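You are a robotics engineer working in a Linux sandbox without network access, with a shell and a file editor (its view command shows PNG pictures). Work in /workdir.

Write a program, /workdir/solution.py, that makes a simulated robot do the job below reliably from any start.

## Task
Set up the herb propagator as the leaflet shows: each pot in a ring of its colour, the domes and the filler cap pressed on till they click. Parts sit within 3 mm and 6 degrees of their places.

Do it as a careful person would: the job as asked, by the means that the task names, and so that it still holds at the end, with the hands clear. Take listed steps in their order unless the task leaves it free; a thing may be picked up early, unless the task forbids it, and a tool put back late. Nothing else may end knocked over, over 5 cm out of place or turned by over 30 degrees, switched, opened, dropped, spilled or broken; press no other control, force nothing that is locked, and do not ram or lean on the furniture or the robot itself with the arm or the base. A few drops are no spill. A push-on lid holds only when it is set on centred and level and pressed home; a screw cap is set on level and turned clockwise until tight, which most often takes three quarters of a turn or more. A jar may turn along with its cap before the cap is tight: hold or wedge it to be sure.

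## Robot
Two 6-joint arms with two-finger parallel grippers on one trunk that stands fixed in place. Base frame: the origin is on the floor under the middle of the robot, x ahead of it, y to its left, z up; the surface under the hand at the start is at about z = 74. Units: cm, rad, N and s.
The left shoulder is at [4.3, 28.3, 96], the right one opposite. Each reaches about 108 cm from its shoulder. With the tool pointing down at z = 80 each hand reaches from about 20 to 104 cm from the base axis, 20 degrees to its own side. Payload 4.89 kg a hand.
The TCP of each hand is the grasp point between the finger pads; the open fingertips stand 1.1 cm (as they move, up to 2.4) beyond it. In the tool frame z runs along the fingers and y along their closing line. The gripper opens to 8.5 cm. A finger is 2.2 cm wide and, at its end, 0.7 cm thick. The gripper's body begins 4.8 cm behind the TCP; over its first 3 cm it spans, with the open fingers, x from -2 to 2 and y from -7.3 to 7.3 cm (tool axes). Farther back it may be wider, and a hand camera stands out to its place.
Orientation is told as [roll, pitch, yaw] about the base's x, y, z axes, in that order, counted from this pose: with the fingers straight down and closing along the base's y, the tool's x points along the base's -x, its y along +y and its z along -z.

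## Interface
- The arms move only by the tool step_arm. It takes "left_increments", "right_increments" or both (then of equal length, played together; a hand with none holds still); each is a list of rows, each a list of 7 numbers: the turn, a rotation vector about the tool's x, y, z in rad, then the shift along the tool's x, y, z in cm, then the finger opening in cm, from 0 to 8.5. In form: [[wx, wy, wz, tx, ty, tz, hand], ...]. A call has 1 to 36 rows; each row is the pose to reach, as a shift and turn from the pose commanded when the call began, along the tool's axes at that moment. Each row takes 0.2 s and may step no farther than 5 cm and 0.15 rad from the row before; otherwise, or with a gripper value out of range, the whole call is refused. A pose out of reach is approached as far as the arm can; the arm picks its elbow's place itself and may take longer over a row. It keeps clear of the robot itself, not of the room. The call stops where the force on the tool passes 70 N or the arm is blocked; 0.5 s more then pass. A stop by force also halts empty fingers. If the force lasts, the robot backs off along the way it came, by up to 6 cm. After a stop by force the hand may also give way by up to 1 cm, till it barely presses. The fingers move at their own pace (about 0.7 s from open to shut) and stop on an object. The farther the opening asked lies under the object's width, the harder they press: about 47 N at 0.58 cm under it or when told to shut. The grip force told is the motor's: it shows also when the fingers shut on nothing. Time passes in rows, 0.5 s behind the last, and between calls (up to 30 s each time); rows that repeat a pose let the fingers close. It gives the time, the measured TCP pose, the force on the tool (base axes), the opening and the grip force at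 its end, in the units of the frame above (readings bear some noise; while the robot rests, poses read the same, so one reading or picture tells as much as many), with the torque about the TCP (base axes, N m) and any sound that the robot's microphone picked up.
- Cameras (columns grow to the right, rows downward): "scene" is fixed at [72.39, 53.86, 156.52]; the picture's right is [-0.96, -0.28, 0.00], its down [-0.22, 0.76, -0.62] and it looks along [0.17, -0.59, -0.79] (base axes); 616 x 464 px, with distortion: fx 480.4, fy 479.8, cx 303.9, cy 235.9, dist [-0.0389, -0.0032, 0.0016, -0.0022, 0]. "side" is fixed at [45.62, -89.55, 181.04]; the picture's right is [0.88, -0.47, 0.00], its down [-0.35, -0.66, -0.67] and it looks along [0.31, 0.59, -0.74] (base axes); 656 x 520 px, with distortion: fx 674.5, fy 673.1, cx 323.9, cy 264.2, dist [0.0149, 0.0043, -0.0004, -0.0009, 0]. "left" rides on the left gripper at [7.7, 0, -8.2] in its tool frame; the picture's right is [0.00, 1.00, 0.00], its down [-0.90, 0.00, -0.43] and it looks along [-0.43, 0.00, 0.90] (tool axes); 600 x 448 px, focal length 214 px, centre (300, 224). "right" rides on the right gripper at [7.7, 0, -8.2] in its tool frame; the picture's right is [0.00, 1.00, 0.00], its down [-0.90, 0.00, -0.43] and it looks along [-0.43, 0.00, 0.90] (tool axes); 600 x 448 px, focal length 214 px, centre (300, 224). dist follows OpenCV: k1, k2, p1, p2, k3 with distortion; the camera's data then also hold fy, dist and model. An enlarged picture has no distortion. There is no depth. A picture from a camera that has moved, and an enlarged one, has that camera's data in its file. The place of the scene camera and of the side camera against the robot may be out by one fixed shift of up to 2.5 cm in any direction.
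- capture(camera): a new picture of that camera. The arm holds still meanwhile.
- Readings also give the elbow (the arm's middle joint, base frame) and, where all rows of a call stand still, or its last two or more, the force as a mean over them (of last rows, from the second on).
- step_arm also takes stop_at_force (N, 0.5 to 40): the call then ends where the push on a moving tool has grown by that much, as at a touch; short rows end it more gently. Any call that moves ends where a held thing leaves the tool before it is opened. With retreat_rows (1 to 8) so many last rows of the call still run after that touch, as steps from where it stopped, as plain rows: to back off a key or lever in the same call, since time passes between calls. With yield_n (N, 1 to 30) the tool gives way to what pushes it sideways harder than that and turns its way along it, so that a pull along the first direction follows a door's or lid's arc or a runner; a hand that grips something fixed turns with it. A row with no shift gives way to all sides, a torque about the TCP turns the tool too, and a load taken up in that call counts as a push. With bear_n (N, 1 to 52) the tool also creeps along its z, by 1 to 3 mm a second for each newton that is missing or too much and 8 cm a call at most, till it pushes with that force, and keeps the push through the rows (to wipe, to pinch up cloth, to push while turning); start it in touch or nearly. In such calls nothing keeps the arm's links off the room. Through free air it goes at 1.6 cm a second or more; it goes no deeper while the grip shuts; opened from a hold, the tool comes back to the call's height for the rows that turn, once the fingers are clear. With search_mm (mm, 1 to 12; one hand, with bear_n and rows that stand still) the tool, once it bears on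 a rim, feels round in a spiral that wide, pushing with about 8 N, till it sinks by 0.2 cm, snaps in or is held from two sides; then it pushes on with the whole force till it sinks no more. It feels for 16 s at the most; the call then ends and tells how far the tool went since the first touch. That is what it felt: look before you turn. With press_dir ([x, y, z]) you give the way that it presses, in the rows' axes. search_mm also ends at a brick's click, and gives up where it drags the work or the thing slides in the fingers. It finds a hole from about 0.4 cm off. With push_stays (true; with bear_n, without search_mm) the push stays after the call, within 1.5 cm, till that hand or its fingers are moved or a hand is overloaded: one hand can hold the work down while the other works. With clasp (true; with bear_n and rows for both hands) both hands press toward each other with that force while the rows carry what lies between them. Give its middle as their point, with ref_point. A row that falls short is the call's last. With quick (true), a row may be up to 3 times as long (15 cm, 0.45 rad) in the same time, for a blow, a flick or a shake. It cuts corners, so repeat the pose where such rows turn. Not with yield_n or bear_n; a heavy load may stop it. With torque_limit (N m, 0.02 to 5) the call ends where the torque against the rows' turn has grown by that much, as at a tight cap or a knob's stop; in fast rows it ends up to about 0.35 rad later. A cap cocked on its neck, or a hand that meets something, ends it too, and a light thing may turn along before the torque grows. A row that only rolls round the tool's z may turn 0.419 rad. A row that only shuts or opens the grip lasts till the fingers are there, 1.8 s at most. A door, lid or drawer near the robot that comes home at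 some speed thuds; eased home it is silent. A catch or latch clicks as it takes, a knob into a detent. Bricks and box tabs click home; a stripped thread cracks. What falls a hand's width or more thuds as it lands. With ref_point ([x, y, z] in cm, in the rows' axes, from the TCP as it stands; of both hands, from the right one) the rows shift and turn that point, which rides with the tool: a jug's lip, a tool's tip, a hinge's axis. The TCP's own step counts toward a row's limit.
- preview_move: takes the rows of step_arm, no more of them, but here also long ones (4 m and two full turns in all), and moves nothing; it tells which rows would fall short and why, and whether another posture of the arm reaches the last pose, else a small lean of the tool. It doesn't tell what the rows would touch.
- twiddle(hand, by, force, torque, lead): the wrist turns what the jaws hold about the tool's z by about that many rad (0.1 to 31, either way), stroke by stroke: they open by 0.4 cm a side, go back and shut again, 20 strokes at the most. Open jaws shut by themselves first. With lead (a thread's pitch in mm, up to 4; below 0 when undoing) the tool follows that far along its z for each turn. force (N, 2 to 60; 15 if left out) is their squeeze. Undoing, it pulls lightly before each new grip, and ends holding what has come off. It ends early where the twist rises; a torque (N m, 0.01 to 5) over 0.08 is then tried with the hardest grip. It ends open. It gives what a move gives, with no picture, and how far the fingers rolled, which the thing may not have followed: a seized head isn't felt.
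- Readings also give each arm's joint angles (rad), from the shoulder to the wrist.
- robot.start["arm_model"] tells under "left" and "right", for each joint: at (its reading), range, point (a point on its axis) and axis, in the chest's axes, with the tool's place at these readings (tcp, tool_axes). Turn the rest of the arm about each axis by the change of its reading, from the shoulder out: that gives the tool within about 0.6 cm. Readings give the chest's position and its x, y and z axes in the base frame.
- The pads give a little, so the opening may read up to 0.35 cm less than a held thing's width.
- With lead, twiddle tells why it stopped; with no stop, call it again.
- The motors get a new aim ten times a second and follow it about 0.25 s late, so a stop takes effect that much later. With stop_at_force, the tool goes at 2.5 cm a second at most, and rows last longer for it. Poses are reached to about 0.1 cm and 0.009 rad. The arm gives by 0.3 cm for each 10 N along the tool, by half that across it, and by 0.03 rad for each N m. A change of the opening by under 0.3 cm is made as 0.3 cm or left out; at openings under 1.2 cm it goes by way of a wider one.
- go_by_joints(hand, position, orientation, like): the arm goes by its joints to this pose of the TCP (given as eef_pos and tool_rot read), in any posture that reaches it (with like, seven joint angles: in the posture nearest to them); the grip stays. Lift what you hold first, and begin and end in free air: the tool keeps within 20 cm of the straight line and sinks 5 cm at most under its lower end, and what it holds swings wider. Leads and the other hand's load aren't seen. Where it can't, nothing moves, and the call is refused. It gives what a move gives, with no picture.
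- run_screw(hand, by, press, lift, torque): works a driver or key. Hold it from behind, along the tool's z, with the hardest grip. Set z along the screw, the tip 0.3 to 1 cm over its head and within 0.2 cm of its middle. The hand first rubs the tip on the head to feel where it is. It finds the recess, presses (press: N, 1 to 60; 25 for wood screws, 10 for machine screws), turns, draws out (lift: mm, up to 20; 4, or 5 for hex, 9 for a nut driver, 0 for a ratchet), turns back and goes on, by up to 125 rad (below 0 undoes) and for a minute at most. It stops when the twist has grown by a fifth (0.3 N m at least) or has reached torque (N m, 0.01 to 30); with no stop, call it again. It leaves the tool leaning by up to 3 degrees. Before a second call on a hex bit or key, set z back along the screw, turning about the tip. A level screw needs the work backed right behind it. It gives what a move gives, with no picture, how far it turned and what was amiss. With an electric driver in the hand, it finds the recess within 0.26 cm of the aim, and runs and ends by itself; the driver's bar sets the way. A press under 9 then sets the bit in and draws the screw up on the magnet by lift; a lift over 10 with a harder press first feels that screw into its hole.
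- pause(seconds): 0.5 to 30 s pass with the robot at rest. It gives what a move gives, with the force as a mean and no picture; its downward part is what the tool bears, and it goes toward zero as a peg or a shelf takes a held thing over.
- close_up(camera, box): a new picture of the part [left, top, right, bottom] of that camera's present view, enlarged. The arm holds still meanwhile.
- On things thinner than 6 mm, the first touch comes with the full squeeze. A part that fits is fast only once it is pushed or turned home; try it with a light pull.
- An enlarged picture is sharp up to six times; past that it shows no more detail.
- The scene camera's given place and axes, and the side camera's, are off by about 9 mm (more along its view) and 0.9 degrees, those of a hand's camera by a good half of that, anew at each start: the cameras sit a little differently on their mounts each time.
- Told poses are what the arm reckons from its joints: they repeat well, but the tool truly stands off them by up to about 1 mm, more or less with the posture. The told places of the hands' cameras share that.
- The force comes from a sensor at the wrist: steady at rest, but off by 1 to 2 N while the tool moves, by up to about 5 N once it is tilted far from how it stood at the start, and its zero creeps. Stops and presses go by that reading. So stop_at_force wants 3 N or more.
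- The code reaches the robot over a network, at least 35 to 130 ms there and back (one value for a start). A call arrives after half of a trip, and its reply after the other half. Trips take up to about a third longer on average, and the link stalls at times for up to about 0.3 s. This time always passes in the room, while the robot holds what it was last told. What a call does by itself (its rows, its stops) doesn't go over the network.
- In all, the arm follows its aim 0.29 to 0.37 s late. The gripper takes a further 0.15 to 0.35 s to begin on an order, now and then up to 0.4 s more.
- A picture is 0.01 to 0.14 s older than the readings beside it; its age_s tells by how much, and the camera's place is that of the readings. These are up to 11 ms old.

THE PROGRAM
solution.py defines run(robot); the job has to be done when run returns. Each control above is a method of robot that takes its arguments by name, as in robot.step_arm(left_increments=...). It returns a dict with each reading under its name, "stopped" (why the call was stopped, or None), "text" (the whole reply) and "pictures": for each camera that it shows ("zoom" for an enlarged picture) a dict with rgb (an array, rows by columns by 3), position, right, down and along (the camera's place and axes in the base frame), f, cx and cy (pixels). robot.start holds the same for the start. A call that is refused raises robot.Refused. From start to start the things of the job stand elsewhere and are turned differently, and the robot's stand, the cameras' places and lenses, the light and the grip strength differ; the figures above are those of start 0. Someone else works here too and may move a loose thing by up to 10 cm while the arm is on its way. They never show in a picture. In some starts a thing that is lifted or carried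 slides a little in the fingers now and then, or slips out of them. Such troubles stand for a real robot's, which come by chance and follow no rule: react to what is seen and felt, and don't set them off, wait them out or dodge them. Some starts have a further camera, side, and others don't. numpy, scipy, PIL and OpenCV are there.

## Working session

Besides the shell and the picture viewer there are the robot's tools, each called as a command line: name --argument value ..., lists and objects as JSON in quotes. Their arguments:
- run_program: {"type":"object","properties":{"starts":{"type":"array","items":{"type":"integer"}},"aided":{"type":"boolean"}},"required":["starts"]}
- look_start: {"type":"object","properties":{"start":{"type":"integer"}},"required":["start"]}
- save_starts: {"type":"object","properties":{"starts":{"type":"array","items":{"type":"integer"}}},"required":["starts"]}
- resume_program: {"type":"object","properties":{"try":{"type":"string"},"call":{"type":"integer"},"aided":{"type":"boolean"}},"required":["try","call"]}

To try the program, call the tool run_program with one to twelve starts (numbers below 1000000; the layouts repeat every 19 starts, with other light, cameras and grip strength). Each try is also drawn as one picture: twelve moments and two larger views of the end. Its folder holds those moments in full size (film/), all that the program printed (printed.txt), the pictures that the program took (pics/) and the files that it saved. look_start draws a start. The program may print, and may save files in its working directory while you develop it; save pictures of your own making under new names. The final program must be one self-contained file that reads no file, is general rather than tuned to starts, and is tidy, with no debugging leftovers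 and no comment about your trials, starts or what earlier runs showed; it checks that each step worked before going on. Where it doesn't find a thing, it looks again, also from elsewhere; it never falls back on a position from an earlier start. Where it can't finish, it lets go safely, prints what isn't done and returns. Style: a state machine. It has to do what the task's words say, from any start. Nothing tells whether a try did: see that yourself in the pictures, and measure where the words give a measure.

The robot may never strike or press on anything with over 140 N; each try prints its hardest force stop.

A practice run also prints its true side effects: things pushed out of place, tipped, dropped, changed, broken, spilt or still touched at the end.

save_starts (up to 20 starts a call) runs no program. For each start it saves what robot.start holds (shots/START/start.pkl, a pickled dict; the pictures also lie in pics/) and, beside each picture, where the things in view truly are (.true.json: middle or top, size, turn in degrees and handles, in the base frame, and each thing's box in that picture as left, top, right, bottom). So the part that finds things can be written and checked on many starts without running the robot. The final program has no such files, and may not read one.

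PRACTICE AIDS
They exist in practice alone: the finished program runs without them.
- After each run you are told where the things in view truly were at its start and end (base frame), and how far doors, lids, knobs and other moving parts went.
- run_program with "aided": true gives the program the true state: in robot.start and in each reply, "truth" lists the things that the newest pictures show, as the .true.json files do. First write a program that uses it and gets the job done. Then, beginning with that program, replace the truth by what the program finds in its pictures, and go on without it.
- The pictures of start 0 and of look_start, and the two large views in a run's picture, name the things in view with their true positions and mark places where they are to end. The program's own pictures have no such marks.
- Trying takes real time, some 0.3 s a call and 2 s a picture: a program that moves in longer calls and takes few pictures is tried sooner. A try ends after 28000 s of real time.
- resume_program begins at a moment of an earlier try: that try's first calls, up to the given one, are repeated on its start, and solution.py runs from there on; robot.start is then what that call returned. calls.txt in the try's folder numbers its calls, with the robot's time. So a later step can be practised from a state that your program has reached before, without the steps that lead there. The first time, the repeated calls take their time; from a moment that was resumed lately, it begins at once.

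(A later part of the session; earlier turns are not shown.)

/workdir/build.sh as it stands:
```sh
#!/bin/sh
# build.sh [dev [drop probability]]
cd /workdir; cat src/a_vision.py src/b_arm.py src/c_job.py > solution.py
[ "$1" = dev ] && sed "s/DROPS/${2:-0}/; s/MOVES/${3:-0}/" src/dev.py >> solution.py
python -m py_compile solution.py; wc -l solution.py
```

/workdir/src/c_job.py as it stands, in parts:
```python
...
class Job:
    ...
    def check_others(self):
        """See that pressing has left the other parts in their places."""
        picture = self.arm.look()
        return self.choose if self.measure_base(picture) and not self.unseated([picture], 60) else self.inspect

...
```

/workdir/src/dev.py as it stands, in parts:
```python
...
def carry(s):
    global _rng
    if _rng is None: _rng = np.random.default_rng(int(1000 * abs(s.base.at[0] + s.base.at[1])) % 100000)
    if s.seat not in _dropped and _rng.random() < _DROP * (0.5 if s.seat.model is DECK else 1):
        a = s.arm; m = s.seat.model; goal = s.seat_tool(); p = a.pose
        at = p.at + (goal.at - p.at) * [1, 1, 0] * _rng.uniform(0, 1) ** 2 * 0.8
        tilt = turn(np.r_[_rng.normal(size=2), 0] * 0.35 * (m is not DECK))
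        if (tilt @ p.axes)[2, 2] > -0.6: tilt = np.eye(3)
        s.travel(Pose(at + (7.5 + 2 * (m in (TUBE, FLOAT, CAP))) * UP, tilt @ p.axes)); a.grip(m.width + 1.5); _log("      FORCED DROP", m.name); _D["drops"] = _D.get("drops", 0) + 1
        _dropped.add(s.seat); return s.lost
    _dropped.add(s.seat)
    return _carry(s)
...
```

```bash
cd /workdir && sed -i 's/self.unseated(\[picture\], 60)/self.unseated([picture], 40)/' src/c_job.py && sed -i 's/_DROP \* (0.5 if s.seat.model is DECK else 1)/_DROP * (0.3 if s.seat.model is DECK else 2 if "pot" in s.seat.model.name else 1)/' src/dev.py && ./build.sh dev 0.2 0.15 && mkdir -p bak/v27 && cp src/*.py bak/v27/
```

```text
1872 solution.py
```

run_program --starts '[40,41,42,43,44,45]' --aided true

```text
start 40: the program ran to its end; ended at 1322 s after 834 calls; force stops 0; side effects: none; picture: runs/027_start40/film.png
truly, at the start (base frame, cm): propagator trough middle [82.8, 6.9, 76.1], turned -92.0 degrees; gauge tube middle [83.0, 30.6, 78.2], turned -89.0 degrees; red-tipped float middle [76.0, 30.5, 79.3], turned -89.0 degrees; pot deck middle [88.3, 43.9, 75.8], turned 1.0 degrees; orange basil pot middle [102.3, -26.9, 77.1], turned 92.0 degrees; orange basil pot middle [111.3, -34.6, 76.7], turned -55.0 degrees; yellow parsley pot middle [94.1, -38.9, 76.7], turned 44.0 degrees; yellow parsley pot middle [98.9, -14.9, 77.1], turned -90.0 degrees; purple chive pot middle [109.8, -22.1, 76.7], turned -7.0 degrees; purple chive pot middle [91.3, -14.9, 77.1], turned -90.0 degrees; clear dome middle [83.7, -14.9, 76.8], turned -90.0 degrees; clear dome middle [83.7, -23.5, 76.8], turned -90.0 degrees; blue filler cap middle [90.0, 30.7, 75.6], turned -89.0 degrees; clear dome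 middle [83.7, -32.1, 76.8], turned -90.0 degrees; clear dome middle [76.1, -14.9, 76.8], turned -90.0 degrees; clear dome middle [76.1, -23.5, 76.8], turned -90.0 degrees
truly, at the end (base frame, cm): propagator trough middle [82.9, 6.9, 76.1], turned -92.0 degrees; gauge tube middle [86.1, -5.0, 78.4], turned -111.0 degrees; red-tipped float middle [86.2, -4.9, 79.3], turned -121.0 degrees; pot deck middle [83.0, 6.9, 78.8], turned -92.0 degrees; orange basil pot middle [87.0, 17.1, 77.5], turned 121.0 degrees; orange basil pot middle [79.8, 17.4, 77.5], turned -27.0 degrees; yellow parsley pot middle [86.7, 9.6, 77.5], turned 29.0 degrees; yellow parsley pot middle [79.5, 9.9, 77.5], turned -61.0 degrees; purple chive pot middle [79.2, 2.2, 77.5], turned 12.0 degrees; purple chive pot middle [86.4, 1.9, 77.5], turned -61.0 degrees; clear dome middle [79.5, 9.9, 82.0], turned -79.0 degrees; clear dome middle [86.4, 1.9, 82.0], turned -38.0 degrees; blue filler cap middle [78.9, -4.8, 78.2], turned -47.0 degrees; clear dome middle [79.8, 17.4, 82.0], turned -56.0 degrees; clear dome middle [86.7, 9.6, 82.0], turned -75.0 degrees; clear dome middle [87.0, 17.1, 82.0], turned -70.0 degrees
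Not done: dome on the pot in the front purple ring
approach:20 grasp:18 carry:18 align:15 insert:15 check:14 press:6 check_others:6 search:6 lost:3 hunt:10 examine:12 hand_over:1 give_up_grip:1 inspect:1 drops 3 moves 1 sim 1322 real 1550 calls 834

start 41: the program ran to its end; ended at 1774 s after 915 calls; force stops 0; side effects: none; picture: runs/027_start41/film.png
truly, at the start (base frame, cm): propagator trough middle [82.7, -3.4, 76.1], turned -87.0 degrees; gauge tube middle [82.7, 19.5, 78.2], turned -88.0 degrees; red-tipped float middle [75.7, 19.3, 79.3], turned -88.0 degrees; pot deck middle [87.8, 32.9, 75.8], turned 2.0 degrees; orange basil pot middle [90.3, -44.8, 77.1], turned -6.0 degrees; orange basil pot middle [91.3, -33.5, 77.1], turned -90.0 degrees; yellow parsley pot middle [111.1, -29.8, 76.7], turned -138.0 degrees; yellow parsley pot middle [108.2, -42.7, 76.7], turned -145.0 degrees; purple chive pot middle [108.2, -50.6, 76.7], turned -10.0 degrees; purple chive pot middle [91.3, -24.9, 77.1], turned -90.0 degrees; clear dome middle [83.7, -24.9, 76.8], turned -90.0 degrees; clear dome middle [83.7, -33.5, 76.8], turned -90.0 degrees; blue filler cap middle [89.7, 19.7, 75.6], turned -88.0 degrees; clear dome middle [83.7, -42.1, 76.8], turned -90.0 degrees; clear dome middle [76.1, -24.9, 76.8], turned -90.0 degrees; clear dome middle [76.1, -33.5, 76.8], turned -90.0 degrees
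truly, at the end (base frame, cm): propagator trough middle [82.9, -3.4, 76.1], turned -87.0 degrees; gauge tube middle [87.3, -14.9, 78.4], turned -105.0 degrees; red-tipped float middle [87.4, -14.9, 79.3], turned -109.0 degrees; pot deck middle [83.0, -3.4, 78.8], turned -87.0 degrees; orange basil pot middle [85.9, 7.2, 77.5], turned 89.0 degrees; orange basil pot middle [79.3, -9.4, 79.5], turned 165.0 degrees; yellow parsley pot middle [79.2, -0.8, 77.5], turned -175.0 degrees; yellow parsley pot middle [86.4, -0.4, 77.5], turned -91.0 degrees; purple chive pot middle [65.7, -3.3, 76.2], turned -155.0 degrees; purple chive pot middle [86.9, -7.9, 77.5], turned 159.0 degrees; clear dome middle [83.7, -24.9, 76.8], turned -90.0 degrees; clear dome middle [79.2, -0.8, 82.0], turned -71.0 degrees; blue filler cap middle [80.1, -15.4, 78.2], turned -76.0 degrees; clear dome middle [83.3, -42.5, 76.8], turned -90.0 degrees; clear dome middle [86.9, -7.9, 82.0], turned -22.0 degrees; clear dome middle [86.4, -0.4, 82.0], turned -59.0 degrees
Not done: orange pot in the front orange ring; purple pot in the front purple ring; dome on the pot in the front orange ring; dome on the pot in the front purple ring
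approach:27 grasp:25 carry:40 align:34 insert:33 give_up_grip:2 examine:25 check:12 press:5 check_others:5 search:4 lost:8 hunt:10 hand_over:4 put_back:4 inspect:6 nudge:6 drops 3 moves 2 sim 1774 real 2242 calls 915

start 42: the program ran to its end; ended at 4255 s after 1956 calls; force stops 0; side effects: none; picture: runs/027_start42/film.png
truly, at the start (base frame, cm): propagator trough middle [84.8, -13.1, 76.1], turned -87.0 degrees; gauge tube middle [83.0, 9.3, 78.2], turned -90.0 degrees; red-tipped float middle [76.0, 9.3, 79.3], turned -90.0 degrees; pot deck middle [88.5, 22.5, 75.8], turned 0.0 degrees; orange basil pot middle [100.2, -38.7, 77.1], turned 169.0 degrees; orange basil pot middle [110.9, -48.0, 76.7], turned 57.0 degrees; yellow parsley pot middle [91.3, -52.1, 77.1], turned -90.0 degrees; yellow parsley pot middle [111.0, -39.2, 76.7], turned -174.0 degrees; purple chive pot middle [84.9, -59.5, 76.7], turned -104.0 degrees; purple chive pot middle [90.9, -44.5, 77.1], turned -140.0 degrees; clear dome middle [83.7, -34.9, 76.8], turned -90.0 degrees; clear dome middle [83.7, -43.5, 76.8], turned -90.0 degrees; blue filler cap middle [90.0, 9.3, 75.6], turned -90.0 degrees; clear dome middle [83.7, -52.1, 76.8], turned -90.0 degrees; clear dome middle [76.1, -34.9, 76.8], turned -90.0 degrees; clear dome middle [76.1, -43.5, 76.8], turned -90.0 degrees
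truly, at the end (base frame, cm): propagator trough middle [84.4, -12.5, 76.1], turned -86.0 degrees; gauge tube middle [83.0, 9.4, 78.2], turned -84.0 degrees; red-tipped float middle [76.0, 9.3, 79.3], turned -90.0 degrees; pot deck middle [84.3, -12.4, 78.8], turned -86.0 degrees; orange basil pot middle [87.1, -1.8, 77.5], turned 134.0 degrees; orange basil pot middle [79.9, -2.3, 77.5], turned 34.0 degrees; yellow parsley pot middle [88.1, -9.7, 79.1], turned -159.0 degrees; yellow parsley pot middle [80.4, -9.8, 77.5], turned 82.0 degrees; purple chive pot middle [81.4, -17.9, 79.1], turned -27.0 degrees; purple chive pot middle [88.2, -16.9, 77.5], turned 47.0 degrees; clear dome middle [81.6, -37.3, 76.8], turned -95.0 degrees; clear dome middle [80.4, -9.8, 82.0], turned 172.0 degrees; blue filler cap middle [81.5, -24.4, 78.2], turned 164.0 degrees; clear dome middle [88.2, -16.9, 82.0], turned -18.0 degrees; clear dome middle [73.3, -35.0, 76.8], turned -96.0 degrees; clear dome middle [79.9, -2.3, 82.1], turned -19.0 degrees
Not done: yellow pot in the back yellow ring; purple pot in the front purple ring; dome on the pot in the front orange ring; dome on the pot in the back yellow ring; dome on the pot in the front purple ring; gauge tube in LEVEL; float in the gauge tube
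approach:38 grasp:30 carry:29 align:25 insert:16 check:13 press:4 check_others:4 search:3 lost:25 hunt:29 examine:149 give_up_grip:5 hand_over:3 nudge:22 put_back:10 inspect:11 drops 4 moves 3 sim 4255 real 5438 calls 1956

start 43: the program ran to its end; ended at 1397 s after 879 calls; force stops 0; side effects: none; picture: runs/027_start43/film.png
truly, at the start (base frame, cm): propagator trough middle [85.0, -3.0, 76.1], turned -90.0 degrees; gauge tube middle [83.0, 19.3, 78.2], turned -90.0 degrees; red-tipped float middle [76.0, 19.3, 79.3], turned -90.0 degrees; pot deck middle [88.5, 32.5, 75.8], turned 0.0 degrees; orange basil pot middle [111.9, -46.1, 76.7], turned 177.0 degrees; orange basil pot middle [95.9, -32.6, 77.1], turned -80.0 degrees; yellow parsley pot middle [90.9, -40.3, 77.1], turned 5.0 degrees; yellow parsley pot middle [106.5, -36.1, 76.7], turned 80.0 degrees; purple chive pot middle [98.9, -42.1, 77.1], turned -90.0 degrees; purple chive pot middle [91.3, -24.9, 77.1], turned -90.0 degrees; clear dome middle [83.7, -24.9, 76.8], turned -90.0 degrees; clear dome middle [83.7, -33.5, 76.8], turned -90.0 degrees; blue filler cap middle [90.0, 19.3, 75.6], turned -90.0 degrees; clear dome middle [83.7, -42.1, 76.8], turned -90.0 degrees; clear dome middle [76.1, -24.9, 76.8], turned -90.0 degrees; clear dome middle [76.1, -33.5, 76.8], turned -90.0 degrees
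truly, at the end (base frame, cm): propagator trough middle [85.1, -3.0, 76.1], turned -90.0 degrees; gauge tube middle [88.8, -14.6, 78.4], turned -110.0 degrees; red-tipped float middle [88.8, -14.6, 79.3], turned -114.0 degrees; pot deck middle [85.1, -2.9, 78.8], turned -90.0 degrees; orange basil pot middle [81.4, 7.5, 77.5], turned 129.0 degrees; orange basil pot middle [88.7, 7.6, 77.5], turned -77.0 degrees; yellow parsley pot middle [88.7, -0.1, 77.5], turned 21.0 degrees; yellow parsley pot middle [81.6, -0.1, 77.5], turned 39.0 degrees; purple chive pot middle [88.7, -7.7, 77.5], turned -177.0 degrees; purple chive pot middle [81.6, -7.7, 77.5], turned 25.0 degrees; clear dome middle [85.4, 3.2, 80.1], turned 145.0 degrees; clear dome middle [88.7, -7.7, 82.0], turned -68.0 degrees; blue filler cap middle [81.6, -14.7, 78.2], turned 156.0 degrees; clear dome middle [81.4, 7.5, 82.0], turned 6.0 degrees; clear dome middle [88.7, -0.1, 82.0], turned -70.0 degrees; clear dome middle [88.7, 7.6, 82.0], turned -61.0 degrees
Not done: dome on the pot in the front yellow ring; dome on the pot in the front purple ring
approach:21 give_up_grip:2 examine:15 grasp:18 carry:18 align:15 insert:15 check:14 press:5 check_others:5 search:5 lost:3 hunt:8 hand_over:2 nudge:3 inspect:2 drops 3 moves 3 sim 1397 real 1651 calls 879

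start 44: the program ran to its end; ended at 596 s after 371 calls; force stops 0; side effects: none; picture: runs/027_start44/film.png
truly, at the start (base frame, cm): propagator trough middle [84.4, -2.9, 76.1], turned -89.0 degrees; gauge tube middle [83.0, 19.3, 78.2], turned -90.0 degrees; red-tipped float middle [76.0, 19.3, 79.3], turned -90.0 degrees; pot deck middle [88.5, 32.5, 75.8], turned 0.0 degrees; orange basil pot middle [102.3, -34.5, 77.1], turned -68.0 degrees; orange basil pot middle [95.4, -31.0, 77.1], turned 179.0 degrees; yellow parsley pot middle [91.3, -42.1, 77.1], turned -90.0 degrees; yellow parsley pot middle [98.9, -24.9, 77.1], turned -90.0 degrees; purple chive pot middle [94.5, -49.6, 76.7], turned 91.0 degrees; purple chive pot middle [91.3, -24.9, 77.1], turned -90.0 degrees; clear dome middle [83.7, -24.9, 76.8], turned -90.0 degrees; clear dome middle [83.7, -33.5, 76.8], turned -90.0 degrees; blue filler cap middle [90.0, 19.3, 75.6], turned -90.0 degrees; clear dome middle [83.7, -42.1, 76.8], turned -90.0 degrees; clear dome middle [76.1, -24.9, 76.8], turned -90.0 degrees; clear dome middle [76.1, -33.5, 76.8], turned -90.0 degrees
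truly, at the end (base frame, cm): propagator trough middle [84.4, -2.9, 76.1], turned -89.0 degrees; gauge tube middle [88.3, -14.7, 78.4], turned -115.0 degrees; red-tipped float middle [88.4, -14.7, 79.3], turned -111.0 degrees; pot deck middle [84.5, -2.9, 78.8], turned -89.0 degrees; orange basil pot middle [80.8, 7.4, 77.5], turned -38.0 degrees; orange basil pot middle [88.0, 7.6, 77.5], turned -161.0 degrees; yellow parsley pot middle [88.1, -0.1, 77.5], turned -65.0 degrees; yellow parsley pot middle [80.9, -0.1, 77.5], turned 16.0 degrees; purple chive pot middle [81.0, -7.8, 77.5], turned 26.0 degrees; purple chive pot middle [88.2, -7.7, 77.5], turned -55.0 degrees; clear dome middle [81.0, -7.8, 82.0], turned -78.0 degrees; clear dome middle [80.9, -0.1, 82.0], turned -39.0 degrees; blue filler cap middle [81.1, -14.7, 78.2], turned 141.0 degrees; clear dome middle [88.2, -7.7, 82.0], turned -38.0 degrees; clear dome middle [80.8, 7.4, 82.0], turned -63.0 degrees; clear dome middle [88.1, -0.1, 82.0], turned -68.0 degrees
The propagator is set up.
approach:22 grasp:17 carry:17 align:16 insert:16 check:15 press:7 check_others:7 search:1 lost:1 hunt:1 examine:1 give_up_grip:2 inspect:1 drops 1 moves 3 sim 596 real 797 calls 371

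start 45: the program ran to its end; ended at 1069 s after 625 calls; force stops 0; side effects: none; picture: runs/027_start45/film.png
truly, at the start (base frame, cm): propagator trough middle [83.3, -3.3, 76.1], turned -88.0 degrees; gauge tube middle [82.8, 19.9, 78.2], turned -86.0 degrees; red-tipped float middle [75.8, 19.5, 79.3], turned -86.0 degrees; pot deck middle [87.4, 33.4, 75.8], turned 4.0 degrees; orange basil pot middle [108.4, -24.5, 76.7], turned 145.0 degrees; orange basil pot middle [92.5, -35.0, 77.1], turned 1.0 degrees; yellow parsley pot middle [98.1, -49.4, 76.7], turned 126.0 degrees; yellow parsley pot middle [98.9, -24.9, 77.1], turned -90.0 degrees; purple chive pot middle [106.9, -48.8, 76.7], turned -176.0 degrees; purple chive pot middle [91.3, -24.9, 77.1], turned -90.0 degrees; clear dome middle [83.7, -24.9, 76.8], turned -90.0 degrees; clear dome middle [83.7, -33.5, 76.8], turned -90.0 degrees; blue filler cap middle [89.7, 20.4, 75.6], turned -86.0 degrees; clear dome middle [83.7, -42.1, 76.8], turned -90.0 degrees; clear dome middle [76.1, -24.9, 76.8], turned -90.0 degrees; clear dome middle [76.1, -33.5, 76.8], turned -90.0 degrees
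truly, at the end (base frame, cm): propagator trough middle [83.7, -3.6, 76.1], turned -88.0 degrees; gauge tube middle [87.9, -15.2, 78.4], turned -107.0 degrees; red-tipped float middle [87.9, -15.2, 79.3], turned -108.0 degrees; pot deck middle [83.8, -3.6, 78.8], turned -88.0 degrees; orange basil pot middle [79.9, 6.6, 77.5], turned -168.0 degrees; orange basil pot middle [87.0, 7.0, 77.5], turned -18.0 degrees; yellow parsley pot middle [87.3, -0.6, 77.5], turned 80.0 degrees; yellow parsley pot middle [80.1, -0.9, 77.5], turned -35.0 degrees; purple chive pot middle [80.4, -8.6, 77.5], turned 105.0 degrees; purple chive pot middle [87.6, -8.3, 77.5], turned -106.0 degrees; clear dome middle [80.1, -0.9, 82.0], turned 0.0 degrees; clear dome middle [87.6, -8.3, 82.0], turned -31.0 degrees; blue filler cap middle [80.7, -15.5, 78.2], turned 156.0 degrees; clear dome middle [80.4, -8.6, 82.0], turned 154.0 degrees; clear dome middle [79.9, 6.6, 82.0], turned -70.0 degrees; clear dome middle [87.3, -0.6, 82.0], turned -73.0 degrees
The propagator is set up.
approach:27 grasp:20 carry:21 align:19 insert:19 check:16 press:7 check_others:7 search:2 give_up_grip:4 lost:2 hunt:5 examine:11 hand_over:1 put_back:1 inspect:2 drops 2 moves 4 sim 1068 real 1357 calls 625
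```

```bash
cd /workdir && ls && wc -l src/*.py
```

```text
__pycache__
bak
build.sh
cal8.pkl
calL.npy
calR.npy
core.py
dims.py
dm.py
e1.py
e2.py
e3.py
ed.py
eng.py
exp.sh
fd.py
g1.py
g10.py
g2.py
g3.py
g4.py
g5.py
g6.py
g7.py
g8.py
g9.py
h1.py
h2.py
h3.py
h4.py
h5.py
h6.py
lg.sh
lib0.py
lq.sh
mont.py
off.py
pics
pk.py
runs
sf.py
shots
solution.py
spin.py
src
start0
t0.py
t0.txt
t1.py
tr.py
v
  662 src/a_vision.py
  334 src/b_arm.py
  771 src/c_job.py
  105 src/dev.py
   16 src/exp_lib.py
 1888 total
```

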